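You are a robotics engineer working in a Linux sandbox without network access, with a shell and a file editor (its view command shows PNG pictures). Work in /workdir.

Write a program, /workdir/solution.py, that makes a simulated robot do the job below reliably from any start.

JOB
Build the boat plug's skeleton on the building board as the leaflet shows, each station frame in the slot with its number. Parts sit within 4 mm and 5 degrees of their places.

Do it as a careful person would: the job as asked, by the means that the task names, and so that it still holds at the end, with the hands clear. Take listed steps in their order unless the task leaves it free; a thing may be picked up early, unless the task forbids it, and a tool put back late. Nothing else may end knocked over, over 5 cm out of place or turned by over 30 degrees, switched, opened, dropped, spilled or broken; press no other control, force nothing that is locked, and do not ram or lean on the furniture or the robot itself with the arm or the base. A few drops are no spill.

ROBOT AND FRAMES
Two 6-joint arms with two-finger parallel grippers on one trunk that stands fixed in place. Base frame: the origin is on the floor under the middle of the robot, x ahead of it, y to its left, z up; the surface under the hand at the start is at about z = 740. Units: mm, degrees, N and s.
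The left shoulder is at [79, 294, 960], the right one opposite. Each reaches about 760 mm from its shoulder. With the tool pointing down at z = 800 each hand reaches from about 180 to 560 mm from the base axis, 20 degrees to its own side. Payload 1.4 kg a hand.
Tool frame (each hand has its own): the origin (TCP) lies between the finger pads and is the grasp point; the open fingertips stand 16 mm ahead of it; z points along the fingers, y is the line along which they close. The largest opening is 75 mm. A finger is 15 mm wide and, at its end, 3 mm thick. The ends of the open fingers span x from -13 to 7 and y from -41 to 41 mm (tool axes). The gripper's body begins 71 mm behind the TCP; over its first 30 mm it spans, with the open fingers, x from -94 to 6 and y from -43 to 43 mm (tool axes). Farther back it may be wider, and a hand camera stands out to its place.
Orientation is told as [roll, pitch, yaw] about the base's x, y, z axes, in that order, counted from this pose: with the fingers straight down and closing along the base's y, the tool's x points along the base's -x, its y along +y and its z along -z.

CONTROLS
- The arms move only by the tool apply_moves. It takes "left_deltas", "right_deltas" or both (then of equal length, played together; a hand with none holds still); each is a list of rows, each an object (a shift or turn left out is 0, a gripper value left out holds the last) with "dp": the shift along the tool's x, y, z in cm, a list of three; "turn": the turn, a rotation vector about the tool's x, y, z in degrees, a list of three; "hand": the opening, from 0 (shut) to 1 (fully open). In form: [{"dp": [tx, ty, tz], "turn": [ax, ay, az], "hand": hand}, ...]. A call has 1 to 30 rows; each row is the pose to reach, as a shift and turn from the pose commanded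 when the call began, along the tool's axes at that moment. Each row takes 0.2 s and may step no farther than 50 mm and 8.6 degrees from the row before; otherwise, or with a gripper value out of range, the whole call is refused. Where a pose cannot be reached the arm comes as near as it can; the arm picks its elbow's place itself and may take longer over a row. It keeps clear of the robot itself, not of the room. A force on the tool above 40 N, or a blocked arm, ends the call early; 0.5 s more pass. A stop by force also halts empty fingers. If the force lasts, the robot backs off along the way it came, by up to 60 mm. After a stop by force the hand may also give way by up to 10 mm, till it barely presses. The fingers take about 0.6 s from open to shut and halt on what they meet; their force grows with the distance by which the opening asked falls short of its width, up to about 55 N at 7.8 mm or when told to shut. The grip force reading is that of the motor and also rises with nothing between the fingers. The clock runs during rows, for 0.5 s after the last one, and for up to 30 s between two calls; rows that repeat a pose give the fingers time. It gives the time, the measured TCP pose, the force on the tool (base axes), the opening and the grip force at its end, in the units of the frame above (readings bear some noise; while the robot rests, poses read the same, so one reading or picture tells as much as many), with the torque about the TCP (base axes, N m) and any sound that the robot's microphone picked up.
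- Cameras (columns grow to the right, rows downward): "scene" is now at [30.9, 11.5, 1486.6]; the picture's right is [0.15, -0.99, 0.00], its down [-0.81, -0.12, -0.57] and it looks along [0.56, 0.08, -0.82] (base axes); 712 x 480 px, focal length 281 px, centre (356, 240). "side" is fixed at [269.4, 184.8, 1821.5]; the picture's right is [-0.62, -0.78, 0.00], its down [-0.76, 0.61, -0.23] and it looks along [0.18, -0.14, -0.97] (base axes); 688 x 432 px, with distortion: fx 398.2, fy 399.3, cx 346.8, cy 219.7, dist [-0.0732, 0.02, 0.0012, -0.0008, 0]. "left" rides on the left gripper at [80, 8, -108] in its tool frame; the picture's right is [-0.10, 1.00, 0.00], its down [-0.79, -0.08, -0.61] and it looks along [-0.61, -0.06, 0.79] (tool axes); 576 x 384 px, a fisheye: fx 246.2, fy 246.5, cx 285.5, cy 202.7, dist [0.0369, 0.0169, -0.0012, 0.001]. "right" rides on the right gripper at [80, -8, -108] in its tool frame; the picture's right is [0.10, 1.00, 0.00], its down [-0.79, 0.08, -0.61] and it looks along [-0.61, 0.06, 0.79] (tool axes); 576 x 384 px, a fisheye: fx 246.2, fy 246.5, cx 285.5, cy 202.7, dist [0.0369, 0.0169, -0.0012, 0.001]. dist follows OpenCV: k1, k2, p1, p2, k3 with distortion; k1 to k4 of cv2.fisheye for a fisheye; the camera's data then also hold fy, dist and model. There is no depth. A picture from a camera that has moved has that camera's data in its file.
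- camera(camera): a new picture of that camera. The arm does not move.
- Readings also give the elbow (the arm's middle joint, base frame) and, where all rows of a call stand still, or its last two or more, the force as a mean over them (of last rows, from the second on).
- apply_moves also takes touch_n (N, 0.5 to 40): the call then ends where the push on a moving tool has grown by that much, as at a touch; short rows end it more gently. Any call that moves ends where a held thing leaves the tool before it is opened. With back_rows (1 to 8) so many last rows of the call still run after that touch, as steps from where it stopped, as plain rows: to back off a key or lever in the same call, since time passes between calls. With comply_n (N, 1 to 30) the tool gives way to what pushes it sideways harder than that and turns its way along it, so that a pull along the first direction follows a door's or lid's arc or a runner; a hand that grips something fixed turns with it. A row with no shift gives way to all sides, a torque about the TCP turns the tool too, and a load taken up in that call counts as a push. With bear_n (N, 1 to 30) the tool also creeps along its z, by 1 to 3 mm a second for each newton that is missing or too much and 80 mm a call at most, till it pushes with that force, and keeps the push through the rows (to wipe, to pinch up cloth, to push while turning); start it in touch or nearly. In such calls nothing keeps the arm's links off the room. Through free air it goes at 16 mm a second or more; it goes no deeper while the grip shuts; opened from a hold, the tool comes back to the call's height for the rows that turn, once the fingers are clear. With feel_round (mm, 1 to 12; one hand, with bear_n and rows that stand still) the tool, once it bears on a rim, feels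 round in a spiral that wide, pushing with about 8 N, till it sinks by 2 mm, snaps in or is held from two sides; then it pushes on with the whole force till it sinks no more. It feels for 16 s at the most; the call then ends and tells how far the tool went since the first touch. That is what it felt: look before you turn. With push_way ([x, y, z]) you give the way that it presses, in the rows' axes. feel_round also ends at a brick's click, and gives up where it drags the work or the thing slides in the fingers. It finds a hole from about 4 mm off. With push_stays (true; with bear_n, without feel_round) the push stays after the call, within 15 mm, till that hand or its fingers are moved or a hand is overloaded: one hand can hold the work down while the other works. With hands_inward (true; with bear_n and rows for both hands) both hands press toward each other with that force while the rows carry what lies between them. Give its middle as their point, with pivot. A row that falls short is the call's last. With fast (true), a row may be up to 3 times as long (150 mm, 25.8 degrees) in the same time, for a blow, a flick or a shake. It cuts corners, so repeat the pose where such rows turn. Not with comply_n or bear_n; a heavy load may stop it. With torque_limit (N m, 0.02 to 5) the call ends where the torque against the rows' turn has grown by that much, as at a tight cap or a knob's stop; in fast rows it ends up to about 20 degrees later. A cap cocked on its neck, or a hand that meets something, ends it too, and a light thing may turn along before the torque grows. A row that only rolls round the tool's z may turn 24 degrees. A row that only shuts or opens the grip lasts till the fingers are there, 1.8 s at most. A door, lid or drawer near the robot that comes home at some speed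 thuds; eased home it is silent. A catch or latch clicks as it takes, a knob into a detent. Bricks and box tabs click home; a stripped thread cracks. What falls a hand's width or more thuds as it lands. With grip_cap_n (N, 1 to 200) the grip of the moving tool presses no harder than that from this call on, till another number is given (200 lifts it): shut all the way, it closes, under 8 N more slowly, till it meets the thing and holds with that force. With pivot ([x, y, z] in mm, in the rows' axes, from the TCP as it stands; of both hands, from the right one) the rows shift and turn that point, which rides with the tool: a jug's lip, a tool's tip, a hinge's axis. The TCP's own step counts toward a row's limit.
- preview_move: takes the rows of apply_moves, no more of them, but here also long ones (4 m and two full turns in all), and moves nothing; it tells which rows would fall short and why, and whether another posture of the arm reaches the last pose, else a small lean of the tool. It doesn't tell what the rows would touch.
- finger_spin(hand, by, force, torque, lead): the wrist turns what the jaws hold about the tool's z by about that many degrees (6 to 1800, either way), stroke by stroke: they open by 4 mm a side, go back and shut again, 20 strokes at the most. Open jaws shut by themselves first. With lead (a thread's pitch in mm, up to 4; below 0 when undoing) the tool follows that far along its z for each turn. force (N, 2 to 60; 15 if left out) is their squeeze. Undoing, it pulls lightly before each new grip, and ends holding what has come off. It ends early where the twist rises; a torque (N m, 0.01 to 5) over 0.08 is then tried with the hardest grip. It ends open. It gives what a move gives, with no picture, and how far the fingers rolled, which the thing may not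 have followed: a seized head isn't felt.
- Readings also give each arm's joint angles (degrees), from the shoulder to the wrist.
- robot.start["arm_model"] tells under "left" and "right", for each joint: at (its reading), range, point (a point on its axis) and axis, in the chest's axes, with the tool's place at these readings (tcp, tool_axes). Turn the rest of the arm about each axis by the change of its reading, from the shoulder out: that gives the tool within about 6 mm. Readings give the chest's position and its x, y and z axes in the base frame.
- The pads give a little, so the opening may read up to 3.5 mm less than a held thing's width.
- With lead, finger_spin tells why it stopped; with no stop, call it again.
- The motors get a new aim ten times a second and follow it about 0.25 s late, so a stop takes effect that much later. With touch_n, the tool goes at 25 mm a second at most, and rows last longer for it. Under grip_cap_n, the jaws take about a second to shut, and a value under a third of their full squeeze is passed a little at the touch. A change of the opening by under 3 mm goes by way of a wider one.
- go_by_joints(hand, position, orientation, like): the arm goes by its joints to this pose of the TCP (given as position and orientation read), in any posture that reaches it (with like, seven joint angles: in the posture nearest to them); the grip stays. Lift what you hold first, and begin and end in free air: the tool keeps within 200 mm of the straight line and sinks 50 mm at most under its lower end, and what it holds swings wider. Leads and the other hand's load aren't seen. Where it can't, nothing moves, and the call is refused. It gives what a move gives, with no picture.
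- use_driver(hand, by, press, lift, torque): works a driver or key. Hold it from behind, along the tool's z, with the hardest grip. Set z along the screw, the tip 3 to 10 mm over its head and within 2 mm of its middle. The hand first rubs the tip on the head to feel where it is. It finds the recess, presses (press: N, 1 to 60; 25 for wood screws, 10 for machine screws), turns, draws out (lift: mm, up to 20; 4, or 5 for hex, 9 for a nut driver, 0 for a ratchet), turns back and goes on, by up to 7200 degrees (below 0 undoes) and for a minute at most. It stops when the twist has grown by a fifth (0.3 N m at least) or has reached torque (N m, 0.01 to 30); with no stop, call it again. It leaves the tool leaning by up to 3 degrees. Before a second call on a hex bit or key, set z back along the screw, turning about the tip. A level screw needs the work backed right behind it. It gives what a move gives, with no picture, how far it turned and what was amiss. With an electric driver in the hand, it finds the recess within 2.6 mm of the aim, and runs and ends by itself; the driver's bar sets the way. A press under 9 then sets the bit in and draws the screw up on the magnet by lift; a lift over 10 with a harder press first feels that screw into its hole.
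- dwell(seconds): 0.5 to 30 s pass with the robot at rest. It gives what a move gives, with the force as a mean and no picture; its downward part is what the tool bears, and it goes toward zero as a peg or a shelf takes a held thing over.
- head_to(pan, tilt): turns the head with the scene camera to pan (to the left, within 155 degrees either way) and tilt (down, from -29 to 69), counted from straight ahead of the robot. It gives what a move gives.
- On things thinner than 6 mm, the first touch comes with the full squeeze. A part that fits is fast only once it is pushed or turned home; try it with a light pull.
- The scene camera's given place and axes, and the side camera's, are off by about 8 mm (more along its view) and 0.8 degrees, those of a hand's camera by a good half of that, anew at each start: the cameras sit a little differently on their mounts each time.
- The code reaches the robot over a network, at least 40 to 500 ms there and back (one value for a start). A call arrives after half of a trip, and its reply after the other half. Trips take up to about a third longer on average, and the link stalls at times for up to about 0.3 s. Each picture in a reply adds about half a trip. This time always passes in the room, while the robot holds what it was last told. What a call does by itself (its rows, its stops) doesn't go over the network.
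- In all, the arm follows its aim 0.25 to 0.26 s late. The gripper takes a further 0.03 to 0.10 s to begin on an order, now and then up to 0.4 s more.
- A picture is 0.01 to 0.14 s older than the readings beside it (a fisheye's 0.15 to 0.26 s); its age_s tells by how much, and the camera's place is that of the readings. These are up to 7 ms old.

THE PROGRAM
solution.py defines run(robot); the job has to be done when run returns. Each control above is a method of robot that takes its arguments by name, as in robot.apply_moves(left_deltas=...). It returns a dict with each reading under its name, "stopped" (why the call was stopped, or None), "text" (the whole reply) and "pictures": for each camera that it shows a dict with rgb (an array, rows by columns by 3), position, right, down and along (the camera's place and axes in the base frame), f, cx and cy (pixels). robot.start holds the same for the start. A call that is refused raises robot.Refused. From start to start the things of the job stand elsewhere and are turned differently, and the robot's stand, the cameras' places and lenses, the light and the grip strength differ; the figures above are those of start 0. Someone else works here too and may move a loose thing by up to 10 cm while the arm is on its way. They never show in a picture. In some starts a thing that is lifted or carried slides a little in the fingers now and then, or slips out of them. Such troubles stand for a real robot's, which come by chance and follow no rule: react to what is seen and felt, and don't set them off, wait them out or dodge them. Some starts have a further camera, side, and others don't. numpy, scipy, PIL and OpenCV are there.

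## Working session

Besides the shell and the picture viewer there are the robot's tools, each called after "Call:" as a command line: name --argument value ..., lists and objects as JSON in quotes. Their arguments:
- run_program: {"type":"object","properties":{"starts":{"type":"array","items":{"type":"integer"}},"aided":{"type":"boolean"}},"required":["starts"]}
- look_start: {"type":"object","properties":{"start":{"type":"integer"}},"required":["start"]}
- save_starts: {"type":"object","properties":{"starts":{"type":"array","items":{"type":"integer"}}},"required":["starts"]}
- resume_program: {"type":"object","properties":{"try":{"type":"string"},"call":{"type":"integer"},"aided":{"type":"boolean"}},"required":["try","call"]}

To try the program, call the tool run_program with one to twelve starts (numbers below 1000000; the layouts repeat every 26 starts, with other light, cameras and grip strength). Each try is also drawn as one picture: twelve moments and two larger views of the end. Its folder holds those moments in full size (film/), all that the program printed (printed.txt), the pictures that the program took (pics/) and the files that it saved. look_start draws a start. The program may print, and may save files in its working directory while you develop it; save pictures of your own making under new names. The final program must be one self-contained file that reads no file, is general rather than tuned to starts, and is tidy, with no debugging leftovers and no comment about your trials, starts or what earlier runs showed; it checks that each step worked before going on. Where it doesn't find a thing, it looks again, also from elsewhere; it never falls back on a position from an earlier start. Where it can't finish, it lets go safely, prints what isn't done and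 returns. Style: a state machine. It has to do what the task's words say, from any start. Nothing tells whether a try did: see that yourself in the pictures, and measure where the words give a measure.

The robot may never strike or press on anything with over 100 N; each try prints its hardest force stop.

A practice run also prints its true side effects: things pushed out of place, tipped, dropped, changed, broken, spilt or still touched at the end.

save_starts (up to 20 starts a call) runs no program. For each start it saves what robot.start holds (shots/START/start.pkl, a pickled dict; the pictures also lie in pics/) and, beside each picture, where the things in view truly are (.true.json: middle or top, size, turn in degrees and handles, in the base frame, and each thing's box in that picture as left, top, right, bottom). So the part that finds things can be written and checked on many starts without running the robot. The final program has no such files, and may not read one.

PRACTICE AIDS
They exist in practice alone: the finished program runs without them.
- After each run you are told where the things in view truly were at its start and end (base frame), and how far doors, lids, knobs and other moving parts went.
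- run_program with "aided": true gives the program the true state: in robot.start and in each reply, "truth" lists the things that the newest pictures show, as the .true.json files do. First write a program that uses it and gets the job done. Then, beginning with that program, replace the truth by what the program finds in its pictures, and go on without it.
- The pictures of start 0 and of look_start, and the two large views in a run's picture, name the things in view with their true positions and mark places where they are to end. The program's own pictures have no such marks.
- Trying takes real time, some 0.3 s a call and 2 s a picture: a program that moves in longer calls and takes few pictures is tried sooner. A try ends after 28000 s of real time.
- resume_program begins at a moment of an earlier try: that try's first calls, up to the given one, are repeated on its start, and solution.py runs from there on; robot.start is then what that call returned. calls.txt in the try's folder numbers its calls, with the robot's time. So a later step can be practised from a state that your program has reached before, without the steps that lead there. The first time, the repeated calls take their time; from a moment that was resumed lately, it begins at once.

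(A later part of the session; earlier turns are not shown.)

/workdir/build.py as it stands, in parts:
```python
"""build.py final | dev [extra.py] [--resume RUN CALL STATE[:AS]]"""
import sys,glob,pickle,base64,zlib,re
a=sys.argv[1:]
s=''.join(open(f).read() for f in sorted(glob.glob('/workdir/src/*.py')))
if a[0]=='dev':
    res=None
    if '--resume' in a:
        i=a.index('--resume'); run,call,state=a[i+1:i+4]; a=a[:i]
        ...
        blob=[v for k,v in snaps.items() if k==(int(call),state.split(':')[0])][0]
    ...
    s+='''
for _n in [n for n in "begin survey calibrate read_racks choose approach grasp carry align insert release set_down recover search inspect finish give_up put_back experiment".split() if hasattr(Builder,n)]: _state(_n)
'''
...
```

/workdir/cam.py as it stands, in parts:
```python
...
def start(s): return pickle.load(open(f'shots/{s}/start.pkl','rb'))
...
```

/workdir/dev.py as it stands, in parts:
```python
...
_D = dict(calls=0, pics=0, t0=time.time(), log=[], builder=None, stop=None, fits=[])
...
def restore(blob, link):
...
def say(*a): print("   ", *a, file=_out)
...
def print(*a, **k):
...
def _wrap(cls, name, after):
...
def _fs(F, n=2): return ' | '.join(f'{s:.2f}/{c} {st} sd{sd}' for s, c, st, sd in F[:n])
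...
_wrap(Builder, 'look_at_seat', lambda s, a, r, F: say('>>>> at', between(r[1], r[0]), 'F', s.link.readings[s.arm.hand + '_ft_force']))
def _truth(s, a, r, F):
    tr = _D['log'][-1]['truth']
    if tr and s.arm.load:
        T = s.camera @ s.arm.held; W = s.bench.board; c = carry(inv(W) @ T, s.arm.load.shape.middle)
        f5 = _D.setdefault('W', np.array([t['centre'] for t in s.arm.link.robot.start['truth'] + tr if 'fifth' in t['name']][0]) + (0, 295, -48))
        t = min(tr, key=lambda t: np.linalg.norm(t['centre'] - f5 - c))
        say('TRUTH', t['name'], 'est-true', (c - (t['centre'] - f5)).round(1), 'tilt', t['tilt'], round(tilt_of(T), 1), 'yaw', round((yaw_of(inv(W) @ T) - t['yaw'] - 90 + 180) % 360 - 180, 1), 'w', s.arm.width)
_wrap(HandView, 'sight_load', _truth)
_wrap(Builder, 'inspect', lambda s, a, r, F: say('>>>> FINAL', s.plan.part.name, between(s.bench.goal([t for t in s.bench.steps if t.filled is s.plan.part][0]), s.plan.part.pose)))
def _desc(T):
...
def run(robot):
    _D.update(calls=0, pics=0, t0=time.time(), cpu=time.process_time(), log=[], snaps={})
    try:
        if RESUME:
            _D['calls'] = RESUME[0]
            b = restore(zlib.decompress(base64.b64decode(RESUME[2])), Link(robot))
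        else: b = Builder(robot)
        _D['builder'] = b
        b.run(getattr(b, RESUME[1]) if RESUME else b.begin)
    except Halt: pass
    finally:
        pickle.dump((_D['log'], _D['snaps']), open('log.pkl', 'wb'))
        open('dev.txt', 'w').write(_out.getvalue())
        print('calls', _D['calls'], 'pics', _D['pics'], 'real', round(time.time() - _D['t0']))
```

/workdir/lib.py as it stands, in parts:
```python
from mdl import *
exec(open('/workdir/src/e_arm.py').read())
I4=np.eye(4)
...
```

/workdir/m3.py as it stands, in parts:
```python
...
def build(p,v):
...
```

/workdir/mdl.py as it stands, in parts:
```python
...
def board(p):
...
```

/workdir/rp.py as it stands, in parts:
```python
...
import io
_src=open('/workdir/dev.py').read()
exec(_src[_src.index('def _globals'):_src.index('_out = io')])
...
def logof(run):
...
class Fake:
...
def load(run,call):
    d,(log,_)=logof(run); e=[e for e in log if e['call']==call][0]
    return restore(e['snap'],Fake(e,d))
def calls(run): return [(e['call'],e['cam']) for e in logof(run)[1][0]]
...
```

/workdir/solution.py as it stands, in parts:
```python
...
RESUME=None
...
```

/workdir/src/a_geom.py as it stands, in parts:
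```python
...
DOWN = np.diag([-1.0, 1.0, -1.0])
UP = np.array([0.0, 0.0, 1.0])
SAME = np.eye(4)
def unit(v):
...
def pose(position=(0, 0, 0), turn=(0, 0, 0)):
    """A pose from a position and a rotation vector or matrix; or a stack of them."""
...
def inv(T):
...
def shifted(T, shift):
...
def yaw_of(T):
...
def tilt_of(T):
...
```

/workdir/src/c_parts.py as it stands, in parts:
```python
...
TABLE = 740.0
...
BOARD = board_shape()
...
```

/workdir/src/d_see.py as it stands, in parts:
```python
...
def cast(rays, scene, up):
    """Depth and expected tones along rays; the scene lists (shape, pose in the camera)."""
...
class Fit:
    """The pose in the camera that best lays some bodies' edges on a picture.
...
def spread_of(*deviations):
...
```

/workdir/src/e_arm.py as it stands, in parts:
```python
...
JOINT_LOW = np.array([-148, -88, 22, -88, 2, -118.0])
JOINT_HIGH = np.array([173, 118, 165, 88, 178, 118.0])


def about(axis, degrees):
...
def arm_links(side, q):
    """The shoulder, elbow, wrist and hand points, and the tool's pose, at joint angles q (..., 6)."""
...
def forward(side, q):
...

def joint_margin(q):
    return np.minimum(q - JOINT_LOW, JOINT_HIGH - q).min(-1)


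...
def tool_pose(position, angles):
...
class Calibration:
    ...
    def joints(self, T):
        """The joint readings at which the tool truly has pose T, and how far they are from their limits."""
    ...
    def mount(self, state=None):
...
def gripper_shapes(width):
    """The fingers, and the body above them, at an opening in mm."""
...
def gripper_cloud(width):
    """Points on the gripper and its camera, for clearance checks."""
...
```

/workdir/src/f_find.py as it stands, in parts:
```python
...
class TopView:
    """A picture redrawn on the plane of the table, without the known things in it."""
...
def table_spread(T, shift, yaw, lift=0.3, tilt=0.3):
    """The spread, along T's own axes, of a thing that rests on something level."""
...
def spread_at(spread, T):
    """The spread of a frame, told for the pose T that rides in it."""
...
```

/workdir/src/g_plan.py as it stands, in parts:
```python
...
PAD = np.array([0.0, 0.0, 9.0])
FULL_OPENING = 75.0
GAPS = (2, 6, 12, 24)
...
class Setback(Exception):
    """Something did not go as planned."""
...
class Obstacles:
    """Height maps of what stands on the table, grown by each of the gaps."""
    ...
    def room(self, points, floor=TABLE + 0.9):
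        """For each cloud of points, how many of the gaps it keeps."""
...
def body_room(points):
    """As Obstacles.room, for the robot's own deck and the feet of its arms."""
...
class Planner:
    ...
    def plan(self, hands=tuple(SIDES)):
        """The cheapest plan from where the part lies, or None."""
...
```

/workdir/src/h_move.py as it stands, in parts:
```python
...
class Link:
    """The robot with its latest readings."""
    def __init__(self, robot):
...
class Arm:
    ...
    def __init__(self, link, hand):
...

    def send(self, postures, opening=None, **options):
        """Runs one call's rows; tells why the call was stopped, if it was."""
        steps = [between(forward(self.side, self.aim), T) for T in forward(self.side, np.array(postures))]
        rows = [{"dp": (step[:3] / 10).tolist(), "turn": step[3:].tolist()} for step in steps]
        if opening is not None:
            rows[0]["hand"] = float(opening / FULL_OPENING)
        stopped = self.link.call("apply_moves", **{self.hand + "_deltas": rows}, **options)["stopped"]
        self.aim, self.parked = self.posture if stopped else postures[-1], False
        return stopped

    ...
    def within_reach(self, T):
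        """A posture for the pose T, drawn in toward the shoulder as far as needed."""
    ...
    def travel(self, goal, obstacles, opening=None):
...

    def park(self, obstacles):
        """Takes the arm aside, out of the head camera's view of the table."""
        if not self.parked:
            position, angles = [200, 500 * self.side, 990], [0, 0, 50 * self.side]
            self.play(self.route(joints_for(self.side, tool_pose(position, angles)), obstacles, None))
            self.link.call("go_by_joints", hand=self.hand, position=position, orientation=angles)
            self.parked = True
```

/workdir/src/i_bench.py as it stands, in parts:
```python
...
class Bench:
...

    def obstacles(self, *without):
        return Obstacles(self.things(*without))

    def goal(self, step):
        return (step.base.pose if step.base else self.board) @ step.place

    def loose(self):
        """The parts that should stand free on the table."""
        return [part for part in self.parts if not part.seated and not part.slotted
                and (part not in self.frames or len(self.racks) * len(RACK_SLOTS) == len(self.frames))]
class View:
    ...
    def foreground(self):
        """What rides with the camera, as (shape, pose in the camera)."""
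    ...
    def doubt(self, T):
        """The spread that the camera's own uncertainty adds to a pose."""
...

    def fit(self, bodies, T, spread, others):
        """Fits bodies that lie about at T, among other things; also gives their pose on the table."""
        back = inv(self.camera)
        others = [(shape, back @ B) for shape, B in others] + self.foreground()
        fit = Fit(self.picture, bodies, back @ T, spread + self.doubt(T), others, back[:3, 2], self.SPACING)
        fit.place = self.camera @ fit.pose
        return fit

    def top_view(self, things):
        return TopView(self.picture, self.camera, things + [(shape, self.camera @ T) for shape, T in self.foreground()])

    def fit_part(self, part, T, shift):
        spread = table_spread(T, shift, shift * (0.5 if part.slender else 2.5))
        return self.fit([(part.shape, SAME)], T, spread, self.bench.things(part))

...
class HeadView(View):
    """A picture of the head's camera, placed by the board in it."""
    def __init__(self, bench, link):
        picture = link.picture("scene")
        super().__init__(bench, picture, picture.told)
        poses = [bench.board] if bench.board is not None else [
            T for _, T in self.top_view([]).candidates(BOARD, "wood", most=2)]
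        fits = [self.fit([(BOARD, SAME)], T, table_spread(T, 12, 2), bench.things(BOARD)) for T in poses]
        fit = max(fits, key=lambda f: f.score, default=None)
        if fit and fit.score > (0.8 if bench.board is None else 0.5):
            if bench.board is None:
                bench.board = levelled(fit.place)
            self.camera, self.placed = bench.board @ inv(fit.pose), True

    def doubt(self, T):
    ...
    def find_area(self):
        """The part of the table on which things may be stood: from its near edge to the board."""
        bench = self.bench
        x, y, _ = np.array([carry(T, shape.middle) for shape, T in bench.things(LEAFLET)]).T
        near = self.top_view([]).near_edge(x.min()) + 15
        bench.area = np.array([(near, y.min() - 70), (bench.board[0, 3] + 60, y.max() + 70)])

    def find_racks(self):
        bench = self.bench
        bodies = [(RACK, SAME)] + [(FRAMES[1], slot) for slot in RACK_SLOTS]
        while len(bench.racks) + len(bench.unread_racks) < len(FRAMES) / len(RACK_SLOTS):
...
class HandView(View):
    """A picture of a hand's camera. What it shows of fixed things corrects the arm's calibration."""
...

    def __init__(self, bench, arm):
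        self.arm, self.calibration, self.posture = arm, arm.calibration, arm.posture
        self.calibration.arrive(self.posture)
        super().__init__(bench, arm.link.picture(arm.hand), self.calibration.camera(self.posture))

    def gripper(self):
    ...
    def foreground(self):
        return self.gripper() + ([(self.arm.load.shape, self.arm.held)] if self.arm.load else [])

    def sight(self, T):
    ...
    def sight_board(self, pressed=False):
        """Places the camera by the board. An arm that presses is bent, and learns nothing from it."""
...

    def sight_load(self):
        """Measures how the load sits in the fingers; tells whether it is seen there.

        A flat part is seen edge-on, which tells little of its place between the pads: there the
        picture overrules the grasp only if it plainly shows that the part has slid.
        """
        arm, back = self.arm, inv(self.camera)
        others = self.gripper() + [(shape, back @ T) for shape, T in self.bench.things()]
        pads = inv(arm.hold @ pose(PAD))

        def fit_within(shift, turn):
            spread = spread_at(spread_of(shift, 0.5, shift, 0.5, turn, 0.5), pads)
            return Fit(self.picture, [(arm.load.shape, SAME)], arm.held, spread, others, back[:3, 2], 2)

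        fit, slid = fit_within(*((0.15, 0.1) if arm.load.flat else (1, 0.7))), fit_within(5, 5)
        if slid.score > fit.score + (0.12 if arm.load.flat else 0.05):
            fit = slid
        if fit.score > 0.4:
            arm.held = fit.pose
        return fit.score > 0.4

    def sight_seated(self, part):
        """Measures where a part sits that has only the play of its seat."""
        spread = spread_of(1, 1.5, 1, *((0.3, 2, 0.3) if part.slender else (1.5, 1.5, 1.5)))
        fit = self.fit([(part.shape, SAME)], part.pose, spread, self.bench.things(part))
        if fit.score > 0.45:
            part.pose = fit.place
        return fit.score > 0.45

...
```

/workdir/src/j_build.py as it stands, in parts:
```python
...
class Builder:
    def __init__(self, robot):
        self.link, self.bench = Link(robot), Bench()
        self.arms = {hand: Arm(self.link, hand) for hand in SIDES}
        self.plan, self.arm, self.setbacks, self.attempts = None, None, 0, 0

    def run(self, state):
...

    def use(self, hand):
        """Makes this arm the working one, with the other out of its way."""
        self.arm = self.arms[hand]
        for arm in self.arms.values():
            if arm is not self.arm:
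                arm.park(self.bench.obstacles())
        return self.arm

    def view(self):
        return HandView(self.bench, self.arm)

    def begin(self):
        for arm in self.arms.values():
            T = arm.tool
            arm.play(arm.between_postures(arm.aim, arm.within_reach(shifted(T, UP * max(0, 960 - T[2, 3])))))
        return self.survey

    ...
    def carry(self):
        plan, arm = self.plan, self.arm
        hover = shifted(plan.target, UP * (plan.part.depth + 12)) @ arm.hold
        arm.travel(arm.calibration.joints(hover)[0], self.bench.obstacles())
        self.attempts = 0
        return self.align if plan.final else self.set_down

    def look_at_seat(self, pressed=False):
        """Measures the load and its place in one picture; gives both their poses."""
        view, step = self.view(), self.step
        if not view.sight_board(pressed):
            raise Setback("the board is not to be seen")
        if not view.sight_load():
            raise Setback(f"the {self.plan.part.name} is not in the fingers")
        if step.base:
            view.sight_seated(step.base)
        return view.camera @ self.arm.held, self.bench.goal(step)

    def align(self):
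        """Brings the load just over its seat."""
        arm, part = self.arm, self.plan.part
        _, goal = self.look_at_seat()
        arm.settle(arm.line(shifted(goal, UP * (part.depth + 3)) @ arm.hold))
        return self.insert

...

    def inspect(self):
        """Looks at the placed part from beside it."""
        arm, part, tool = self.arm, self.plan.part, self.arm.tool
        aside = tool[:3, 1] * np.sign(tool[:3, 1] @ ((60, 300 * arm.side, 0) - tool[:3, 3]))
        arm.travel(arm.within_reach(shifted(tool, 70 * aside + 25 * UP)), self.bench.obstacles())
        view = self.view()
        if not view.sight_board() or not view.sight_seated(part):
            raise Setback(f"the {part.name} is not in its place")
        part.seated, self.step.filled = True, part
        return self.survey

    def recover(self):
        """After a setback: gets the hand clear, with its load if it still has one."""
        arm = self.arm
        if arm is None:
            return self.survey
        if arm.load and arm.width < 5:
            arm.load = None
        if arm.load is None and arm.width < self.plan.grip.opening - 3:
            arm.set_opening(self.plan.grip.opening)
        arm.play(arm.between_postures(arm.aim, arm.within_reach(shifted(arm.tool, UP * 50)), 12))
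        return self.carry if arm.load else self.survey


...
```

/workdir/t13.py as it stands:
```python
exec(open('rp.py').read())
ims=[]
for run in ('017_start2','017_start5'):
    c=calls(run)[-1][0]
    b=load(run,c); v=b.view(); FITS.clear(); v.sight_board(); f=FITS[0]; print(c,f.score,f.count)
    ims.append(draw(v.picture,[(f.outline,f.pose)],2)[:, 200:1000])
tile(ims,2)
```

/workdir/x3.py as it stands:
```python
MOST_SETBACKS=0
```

View /workdir/v/a.png

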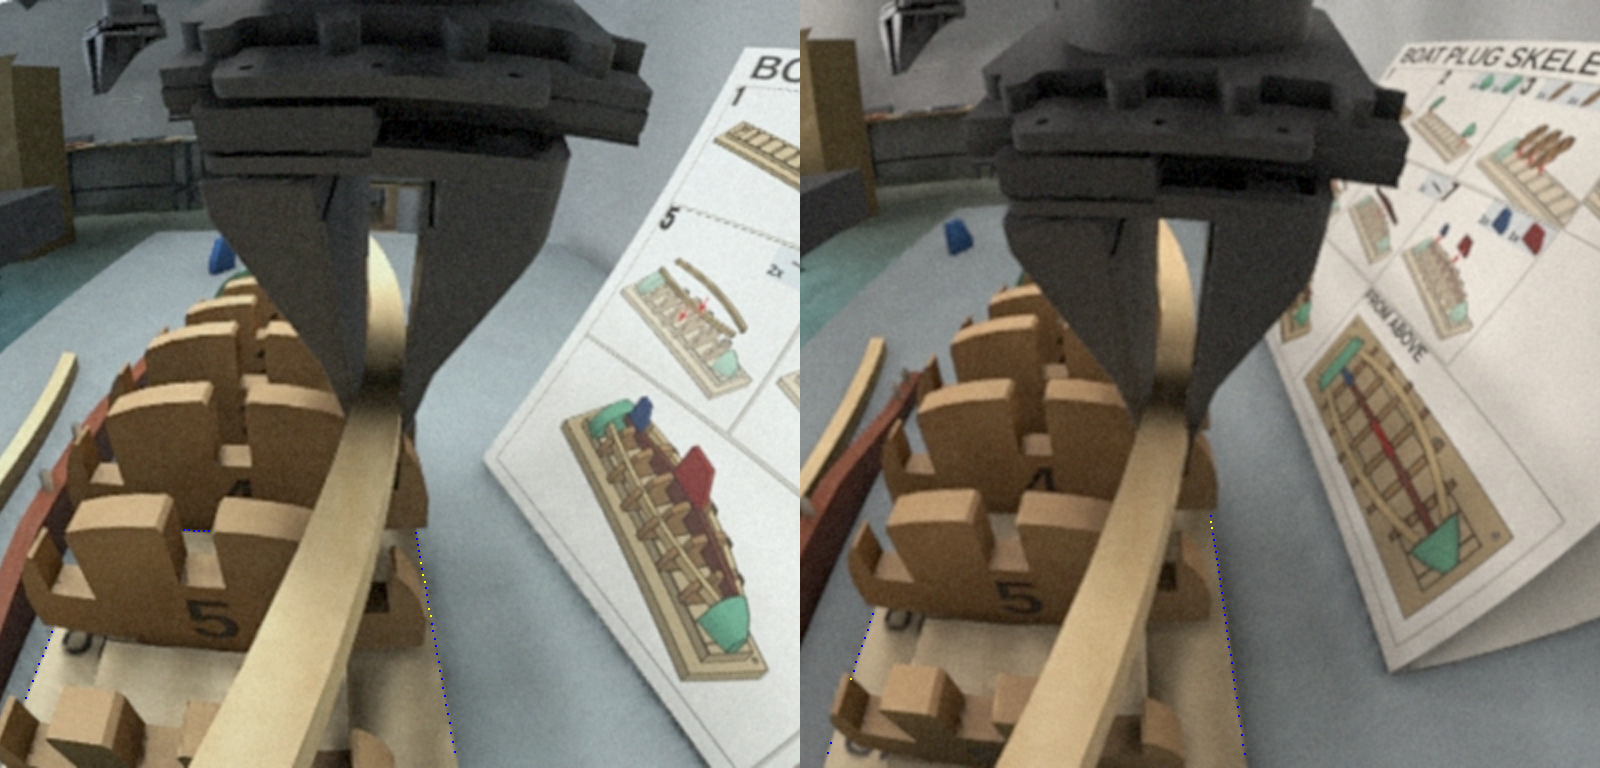

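```bash
cd /workdir; cp -r src src_v017
python3 - <<'E'
import re
p='/workdir/src/i_bench.py'; s=open(p).read()
s=s.replace('''    def obstacles(self, *without):
        return Obstacles(self.things(*without))
''','''    def obstacles(self, *without):
        return Obstacles(self.things(*without))

    def skeleton(self):
        """The board with the parts that stand fast in it, in its own frame; and all the other things."""
        steps = [step for step in self.steps if step.filled and not step.filled.slender and not step.base]
        return ([(BOARD, SAME)] + [(step.filled.shape, step.place) for step in steps],
                self.things(BOARD, *(step.filled for step in steps)))
''')
old=s[s.index("    def fit(self, bodies, T, spread, others):"):s.index("    def fit_part(")]
s=s.replace(old,'''    def fit(self, bodies, T, spread, others):
        """Fits bodies that lie about at T, among other things; also gives their pose on the table."""
        back = inv(self.camera)
        others = [(shape, back @ B) for shape, B in others] + self.foreground()
        fit = Fit(self.picture, bodies, back @ T, spread + self.doubt(T), others, back[:3, 2], self.SPACING)
        fit.place = self.camera @ fit.pose
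        return fit

    def top_view(self, things):
        return TopView(self.picture, self.camera, things + [(shape, self.camera @ T) for shape, T in self.foreground()])

''')
s=s.replace('''        fits = [self.fit([(BOARD, SAME)], T, table_spread(T, 12, 2), bench.things(BOARD)) for T in poses]
''','''        bodies, others = bench.skeleton()
        fits = [self.fit(bodies, T, table_spread(T, 12, 2), others) for T in poses]
''')
s=s.replace('''    def __init__(self, bench, arm):
        self.arm, self.calibration, self.posture = arm, arm.calibration, arm.posture
''','''    def __init__(self, bench, arm, neighbour):
        self.arm, self.neighbour = arm, neighbour
        self.calibration, self.posture = arm.calibration, arm.posture
''')
s=s.replace('''        return self.gripper() + ([(self.arm.load.shape, self.arm.held)] if self.arm.load else [])
''','''        shapes = self.gripper() + [(shape, inv(self.camera) @ T) for shape, T in self.neighbour.shapes()]
        return shapes + ([(self.arm.load.shape, self.arm.held)] if self.arm.load else [])
''')
s=s.replace('''        bench = self.bench
        bend = spread_at(spread_of(3, 3, 4, 0.7, 0.7, 0.7), inv(self.camera) @ bench.board) * pressed
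        fit = self.fit([(BOARD, SAME)], bench.board, bend, bench.things(BOARD))
        if fit.score < 0.55 or fit.count < 60:
''','''        bench = self.bench
        bend = spread_at(spread_of(3, 3, 4, 0.7, 0.7, 0.7), inv(self.camera) @ bench.board) * pressed
        bodies, others = bench.skeleton()
        if self.neighbour.load:
            others.append((self.neighbour.load.shape, self.neighbour.load_pose))
        fit = self.fit(bodies, bench.board, bend, others)
        if fit.score < 0.5 or fit.count < 60:
''')
old=s[s.index("    def sight_load(self):"):s.index("    def sight_seated(")]
s=s.replace(old,'''    def sight_load(self):
        """Measures how the load sits in the fingers; tells whether it is seen there.

        A flat part is seen edge-on, which tells little of its place between the pads: there the
        picture overrules what is known only if it plainly shows that the part has slid.
        """
        arm, back = self.arm, inv(self.camera)
        others = self.gripper() + [(shape, back @ T) for shape, T in self.bench.things()]
        for shift, turn in ((0.15, 0.1) if arm.load.flat else (2, 1.5), (6, 6)):
            fit = Fit(self.picture, [(arm.load.shape, SAME)], arm.held, arm.slack(shift, turn), others, back[:3, 2], 2)
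            if fit.score > 0.35:
                arm.held = fit.pose
                return True
        return False

    def sight_neighbours_load(self, T):
        """The pose of the other arm's load, which should lie at T, from its broad side; or None."""
        arm = self.neighbour
        for shift, turn in ((3, 2.5), (8, 8)):
            fit = self.fit([(arm.load.shape, SAME)], T, arm.slack(shift, turn), self.bench.things())
            if fit.score > 0.5:
                return fit.place
        return None

''')
open(p,'w').write(s)

p='/workdir/src/h_move.py'; s=open(p).read()
s=s.replace('''    def send(self, postures''','''    def slack(self, shift, turn):
        """The spread of the load's pose if it may have slid and turned so much between the pads."""
        return spread_at(spread_of(shift, 0.5, shift, 0.5, turn, 0.5), inv(self.hold @ pose(PAD)))

    def shapes(self):
        return [(shape, self.tool) for shape in gripper_shapes(round(self.width))]

    def send(self, postures''')
s=s.replace('''    def park(self, obstacles):''','''    def outlook(self, worker, T, things):
        """A posture from which the camera sees the broad side of the other arm's load at T; or None."""
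        shape, tool = worker.load.shape, T @ worker.hold
        points = carry(T, shape.vertices[::1 + len(shape.vertices) // 30])
        draws = np.random.default_rng(0).uniform((-330, -150, 70, -25, -40, -100), (120, 330, 230, 25, 15, 50), (20000, 6))
        draws *= (1, self.side, 1, self.side, 1, self.side)
        tools = tool_pose(draws[:, :3] + (*points.mean(0)[:2], TABLE), draws[:, 3:])
        postures, margins = self.calibration.joints(tools)
        cameras = tools @ self.calibration.mount()
        rays = points - cameras[:, None, :3, 3]
        worth = np.abs(rays @ tool[:3, 1]) / (np.sum(rays ** 2, -1) + 150 ** 2)
        rays = unit(rays @ cameras[:, :3, :3])
        worth *= (np.abs(rays[..., 0]) < 0.8) & (np.abs(rays[..., 1]) < 0.55) & (rays[..., 2] > 0.55)
        working = np.array([worker.calibration.joints(shifted(tool, UP * rise))[0] for rise in (0, 50)])
        usable = (margins > 10) & (arms_gap(self.side, postures[:, None], working).min(1) > 35)
        obstacles, cloud = Obstacles(things + [(shape, T)]), gripper_cloud(FULL_OPENING)
        hands = [(s, tool) for s in gripper_shapes(round(worker.width))]
        choices = []
        for n in np.argsort(-worth.mean(1) * usable)[:300]:
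            way = np.linspace(self.aim, postures[n], 12)
            if (usable[n] and obstacles.room(carry(tools[n], cloud)) == len(GAPS)
                    and body_room(carry(forward(self.side, postures[n]), cloud)) == len(GAPS)
                    and arms_gap(self.side, way[:, None], working).min() > 25):
                scene = [(s, inv(cameras[n]) @ B) for s, B in things + hands + [(s, tools[n]) for s in gripper_shapes(FULL_OPENING)]]
                free = cast(rays[n], scene, UP)[0] > np.linalg.norm(points - cameras[n, :3, 3], axis=1) - 3
                choices.append(((worth[n] * free).mean(), n))
                if len(choices) == 60:
                    break
        return postures[max(choices)[1]] if choices else None

    def park(self, obstacles):''')
open(p,'w').write(s)

p='/workdir/src/e_arm.py'; s=open(p).read()
s=s.replace('''def joint_margin(q):''','''def arms_gap(side, q, other):
    """The least distance between one arm at postures q and the other arm, both taken as balls."""
    centres = []
    for s, posture in ((side, q), (-side, other)):
        points, tool = arm_links(s, posture)
        links = [points[..., :3, :] * share + points[..., 1:, :] * (1 - share) for share in (0, 0.33, 0.67)]
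        centres.append(np.concatenate(links + [carry(tool, HAND_BALLS[:, :3])], -2))
    radii = np.r_[np.full(9, 50), HAND_BALLS[:, 3]]
    apart = np.linalg.norm(centres[0][..., None, :] - centres[1][..., None, :, :], axis=-1)
    return (apart - radii - radii[:, None]).min((-2, -1))


def joint_margin(q):''')
s=s.replace('''JOINT_HIGH = np.array([173, 118, 165, 88, 178, 118.0])
''','''JOINT_HIGH = np.array([173, 118, 165, 88, 178, 118.0])
HAND_BALLS = np.array([(-44, 0, -85, 80), (-44, 0, -160, 55), (72, 0, -112, 40), (-10, 0, -20, 50.0)])
''')
open(p,'w').write(s)

p='/workdir/src/j_build.py'; s=open(p).read()
s=s.replace('''    def use(self, hand):
        """Makes this arm the working one, with the other out of its way."""
        self.arm = self.arms[hand]
        for arm in self.arms.values():
            if arm is not self.arm:
                arm.park(self.bench.obstacles())
        return self.arm

    def view(self):
        return HandView(self.bench, self.arm)
''','''    def use(self, hand):
        """Makes this arm the working one, with the other out of its way."""
        if self.arm.hand != hand:
            self.watcher.park(self.bench.obstacles())
            self.arm, self.watcher = self.watcher, self.arm
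        self.watcher.park(self.bench.obstacles())
        return self.arm

    def view(self):
        return HandView(self.bench, self.arm, self.watcher)

    def side_view(self):
        """The other hand's view of the work, placed by the board; or None."""
        view = None if self.watcher.parked else HandView(self.bench, self.watcher, self.arm)
        return view if view and view.sight_board() else None
''')
s=s.replace('''        self.plan, self.arm, self.setbacks, self.attempts = None, None, 0, 0
''','''        self.arm, self.watcher = self.arms.values()
        self.plan, self.setbacks, self.attempts = None, 0, 0
''')
s=s.replace('''        for arm in self.arms.values():
            arm.park(bench.obstacles())
        missing''','''        for arm in (self.watcher, self.arm):
            arm.park(bench.obstacles())
        missing''')
s=s.replace('''        return self.align if plan.final else self.set_down
''','''        return self.watch if plan.final else self.set_down

    def watch(self):
        """Brings the other hand's camera to where it sees the load from the side."""
        bench, part = self.bench, self.plan.part
        if part.flat:
            posture = self.watcher.outlook(self.arm, shifted(self.plan.target, UP * part.depth), bench.things())
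            if posture is not None:
                things = bench.things() + self.arm.shapes() + [(part.shape, self.arm.load_pose)]
                self.watcher.travel(posture, Obstacles(things), FULL_OPENING)
        return self.align
''')
old=s[s.index("    def look_at_seat("):s.index("    def align(")]
s=s.replace(old,'''    def look_at_seat(self, pressed=False):
        """Measures the load and its place; gives both their poses."""
        arm, view, step = self.arm, self.view(), self.step
        if not view.sight_board(pressed):
            raise Setback("the board is not to be seen")
        seen, side_view = view.sight_load(), self.side_view()
        T = side_view and side_view.sight_neighbours_load(view.camera @ arm.held)
        if T is not None:
            arm.held = inv(view.camera) @ T
        elif not seen:
            raise Setback(f"the {arm.load.name} is not in the fingers")
        if step.base:
            (side_view or view).sight_seated(step.base)
        return view.camera @ arm.held, self.bench.goal(step)

''')
old=s[s.index("    def inspect("):s.index("    def recover(")]
s=s.replace(old,'''    def inspect(self):
        """Looks at the placed part from beside it."""
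        arm, part, view = self.arm, self.plan.part, self.side_view()
        if view is None:
            tool = arm.tool
            aside = tool[:3, 1] * np.sign(tool[:3, 1] @ ((60, 300 * arm.side, 0) - tool[:3, 3]))
            arm.travel(arm.within_reach(shifted(tool, 70 * aside + 25 * UP)), self.bench.obstacles())
            view = self.view()
            view.sight_board()
        if not view.sight_seated(part):
            raise Setback(f"the {part.name} is not in its place")
        part.seated, self.step.filled = True, part
        return self.survey

''')
open(p,'w').write(s)
p='/workdir/build.py'; s=open(p).read()
s=s.replace("grasp carry align","grasp carry watch align"); open(p,'w').write(s)
p='/workdir/dev.py'; s=open(p).read()
old=s[s.index("def _truth("):s.index("_wrap(Builder, 'inspect'")]
s=s.replace(old,'''def _true_of(bench, link, part, T, tr):
    W = bench.board; c = carry(inv(W) @ T, part.shape.middle)
    f5 = _D.setdefault('W', np.array([t['centre'] for t in link.robot.start['truth'] + tr if 'fifth' in t['name']][0]) + (0, 295, -48) if not RESUME else BOARD_TRUE)
    t = min(tr, key=lambda t: np.linalg.norm(t['centre'] - f5 - c))
    return f"TRUTH {t['name'][:8]} est-true {(c - (t['centre'] - f5)).round(1)} tilt {t['tilt']} {tilt_of(T):.1f} yaw {(yaw_of(inv(W) @ T) - t['yaw'] - 90 + 90) % 180 - 90:.1f}"
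def _truth(s, a, r, F):
    tr = _D['log'][-1]['truth']
    if tr and s.arm.load: say(_true_of(s.bench, s.arm.link, s.arm.load, s.camera @ s.arm.held, tr), 'w', s.arm.width)
_wrap(HandView, 'sight_load', _truth)
def _truth2(s, a, r, F):
    tr = _D['log'][-1]['truth']
    say(f"p{_D['calls']} side", _fs(F), _true_of(s.bench, s.arm.link, s.neighbour.load, r, tr) if tr and r is not None else '')
_wrap(HandView, 'sight_neighbours_load', _truth2)
_wrap(Arm, 'outlook', lambda s, a, r, F: say('outlook', _desc(s.calibration.tool(r)) if r is not None else None))
''')
s=s.replace("np.array([t['centre'] for t in link.robot.start['truth'] + tr if 'fifth' in t['name']][0]) + (0, 295, -48) if not RESUME else BOARD_TRUE)","_true_board(bench))")
s=s.replace("def _true_of(","""def _true_board(bench):
    x, y = bench.board[:2, 3]
    return np.array([440 + 50 * round((x - 440) / 50), 50 * round(y / 50), 740.])
def _true_of(""")
s=s.replace("""            b = restore(zlib.decompress(base64.b64decode(RESUME[2])), Link(robot))
""","""            b = restore(zlib.decompress(base64.b64decode(RESUME[2])), Link(robot))
            if not hasattr(b, 'watcher'): b.watcher = [a for a in b.arms.values() if a is not b.arm][0]
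""")
open(p,'w').write(s)
p='/workdir/rp.py'; s=open(p).read()
s=s.replace("    return restore(e['snap'],Fake(e,d))","""    b=restore(e['snap'],Fake(e,d))
    if not hasattr(b,'watcher'): b.watcher=[a for a in b.arms.values() if a is not b.arm][0]
    return b
def view(run,call):
    b=load(run,call); cam=b.link.e['cam']
    return b,(HeadView(b.bench,b.link) if cam=='scene' else b.view() if cam==b.arm.hand else HandView(b.bench,b.watcher,b.arm))""")
open(p,'w').write(s)
E
python3 t13.py; cat > t14.py <<'E'
exec(open('rp.py').read())
def _desc(T):
    e = Rotation.from_matrix(T[:3, :3] @ DOWN).as_euler('xyz', degrees=True); return f'{T[:3, 3].round().astype(int)}{e.round().astype(int)}'
run='017_start2'; d,(log,snaps)=logof(run); seen=set()
for (c,st) in snaps:
    if st=='align':
        b=load(run,c+1)
        if b.plan.part.name in seen: continue
        seen.add(b.plan.part.name); t=time.time()
        q=b.watcher.outlook(b.arm,shifted(b.plan.target,UP*b.plan.part.depth),b.bench.things())
        print(b.plan.part.name,_desc(b.arm.tool),b.watcher.hand,_desc(b.watcher.calibration.tool(q)) if q is not None else None,q,round(time.time()-t,1))
E
python3 t14.py; python3 - <<'E'
import json,glob
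for s in range(26):
    t=json.load(open(glob.glob(f'/workdir/shots/{s}/pics/*scene.true.json')[0]))
    t=t if isinstance(t,list) else t.get('things',t)
    print(s,[x['centre'] for x in t if 'fifth' in x['name']],end='; ')
E
```

```text
248 0.7662389172251074 727
246 0.7531172857309835 721
bow block [ 486 -183  834][0 0 0] left [412 -39 829][-22 -38 -43] [35.59 39.76 94.75 13.27 63.25 -6.22] 1.0
stern block [487 192 834][0 0 0] right [537 -17 847][ 11 -40  22] [27.   42.8  83.73 12.89 82.45  6.31] 0.7
frame 1 [451 143 835][  0 -39   0] left [560 331 862][-18 -34 -30] [-10.25  55.07  54.01  58.96  55.14 -40.32] 0.6
frame 2 [483  91 841][  0 -10   0] right [574 -97 853][  5 -38  45] [ 15.75  47.8   70.31  29.33  68.48 -21.86] 0.5
frame 3 [479  36 837][  0 -19   1] left [568 197 896][-24 -37 -31] [  3.17  54.28  50.03  56.74  52.45 -27.83] 0.7
frame 4 [479 -17 828][  0 -29   0] right [ 574 -205  853][  5 -38  45] [  3.27  44.89  75.    33.    62.08 -33.99] 0.5
frame 5 [481 -71 840][ 0 -9  1] left [473 128 890][ -7 -36  -4] [ 22.83  23.31 102.67  20.04  94.1   16.11] 0.5
frame 6 [ 447 -124  838][  0 -38  -1] right [ 593 -263  849][ 12 -31  41] [ -3.1   61.92  42.21  60.96  60.5  -40.89] 0.5
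stringer [535 -51 863][  0 -24  81] left [377  36 895][ 24 -40 -60] [ 45.96  13.11 120.58   5.05 105.32  -9.81] 0.8
0 [[540.0, -295.0, 788.0]]; 1 [[540.0, -295.0, 788.0]]; 2 [[490.0, -295.0, 788.0]]; 3 [[440.0, -295.0, 788.0]]; 4 [[490.0, -295.0, 788.0]]; 5 [[490.0, -295.0, 788.0]]; 6 [[490.0, -245.0, 788.0]]; 7 [[490.0, -295.0, 788.0]]; 8 [[490.0, -295.0, 788.0]]; 9 [[540.0, -295.0, 788.0]]; 10 [[540.0, -345.0, 788.0]]; 11 [[490.0, -345.0, 788.0]]; 12 [[540.0, -345.0, 788.0]]; 13 [[490.0, -295.0, 788.0]]; 14 [[540.0, -395.0, 788.0]]; 15 [[540.0, -345.0, 788.0]]; 16 [[490.0, -295.0, 788.0]]; 17 [[490.0, -295.0, 788.0]]; 18 [[540.0, -295.0, 788.0]]; 19 [[490.0, -245.0, 788.0]]; 20 [[490.0, -245.0, 788.0]]; 21 [[540.0, -295.0, 788.0]]; 22 [[540.0, -295.0, 788.0]]; 23 [[540.0, -345.0, 788.0]]; 24 [[490.0, -295.0, 788.0]]; 25 [[540.0, -345.0, 788.0]]; 
```

View /workdir/v/a.png

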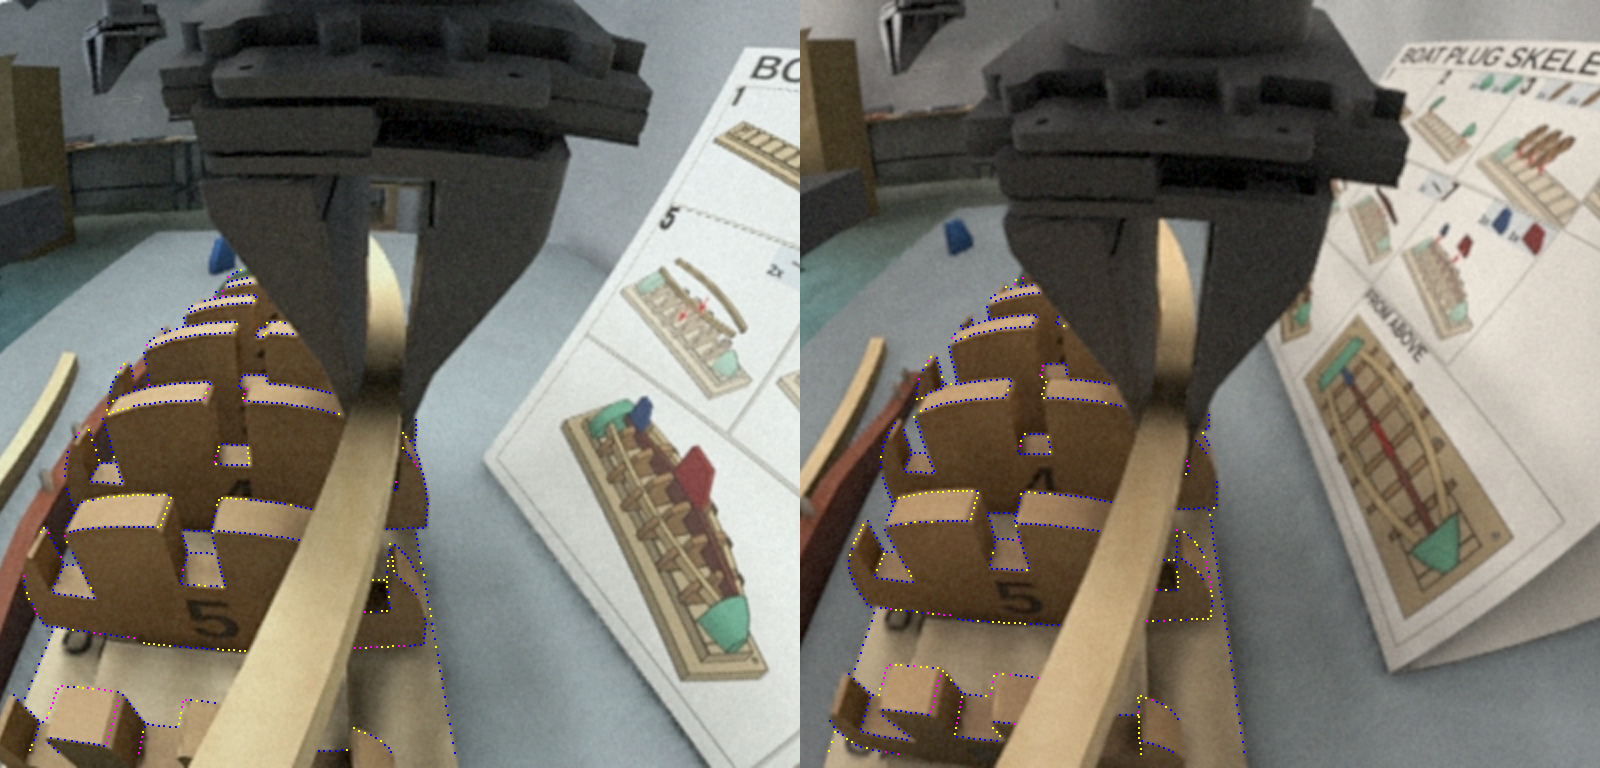

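```bash
cd /workdir; sed -i 's/uniform((-330, -150, 70, -25, -40, -100), (120, 330, 230, 25, 15, 50), (20000, 6))/uniform((-330, -150, 80, -20, -35, -100), (30, 330, 230, 20, 15, 50), (20000, 6))/' src/h_move.py; python3 t14.py; grep -n "def outlook" src/h_move.py; python3 build.py dev x3.py
```

```text
bow block [ 486 -183  834][0 0 0] left [473  40 822][  0 -32 -16] [ 34.16  41.26  88.72  22.44 100.17  16.02] 1.1
stern block [487 192 834][0 0 0] right [435 -13 833][ 18 -34  65] [ 27.24  42.74  83.44  37.22  55.19 -35.26] 0.6
frame 1 [451 143 835][  0 -39   0] left [485 305 900][-19 -32 -31] [ -8.53  35.61  79.11  56.05  55.65 -40.81] 0.6
frame 2 [483  91 841][  0 -10   0] right [ 505 -135  871][ 10 -27  80] [ 13.9   52.61  53.16  72.47  62.03 -65.66] 0.7
frame 3 [479  36 837][  0 -19   1] left [465 212 861][-16 -19   0] [ 7.18 31.21 93.97 37.47 76.38  7.53] 0.9
frame 4 [479 -17 828][  0 -29   0] right [ 511 -229  884][ 15 -28  13] [ 1.43 30.96 89.92 33.73 70.12 -7.68] 0.6
frame 5 [481 -71 840][ 0 -9  1] left [469 124 913][-10 -21 -68] [ 19.58  46.75  53.89  75.33  68.11 -48.55] 0.6
frame 6 [ 447 -124  838][  0 -38  -1] right [ 500 -312  842][ -1 -33  86] [ -9.72  44.47  75.54  62.83  57.45 -93.59] 0.9
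stringer [535 -51 863][  0 -24  81] left [342  36 900][ 19 -35 -60] [ 48.48   9.99 119.58  15.29 103.08  -8.41] 0.7
188:    def outlook(self, worker, T, things):
1963 lines
```

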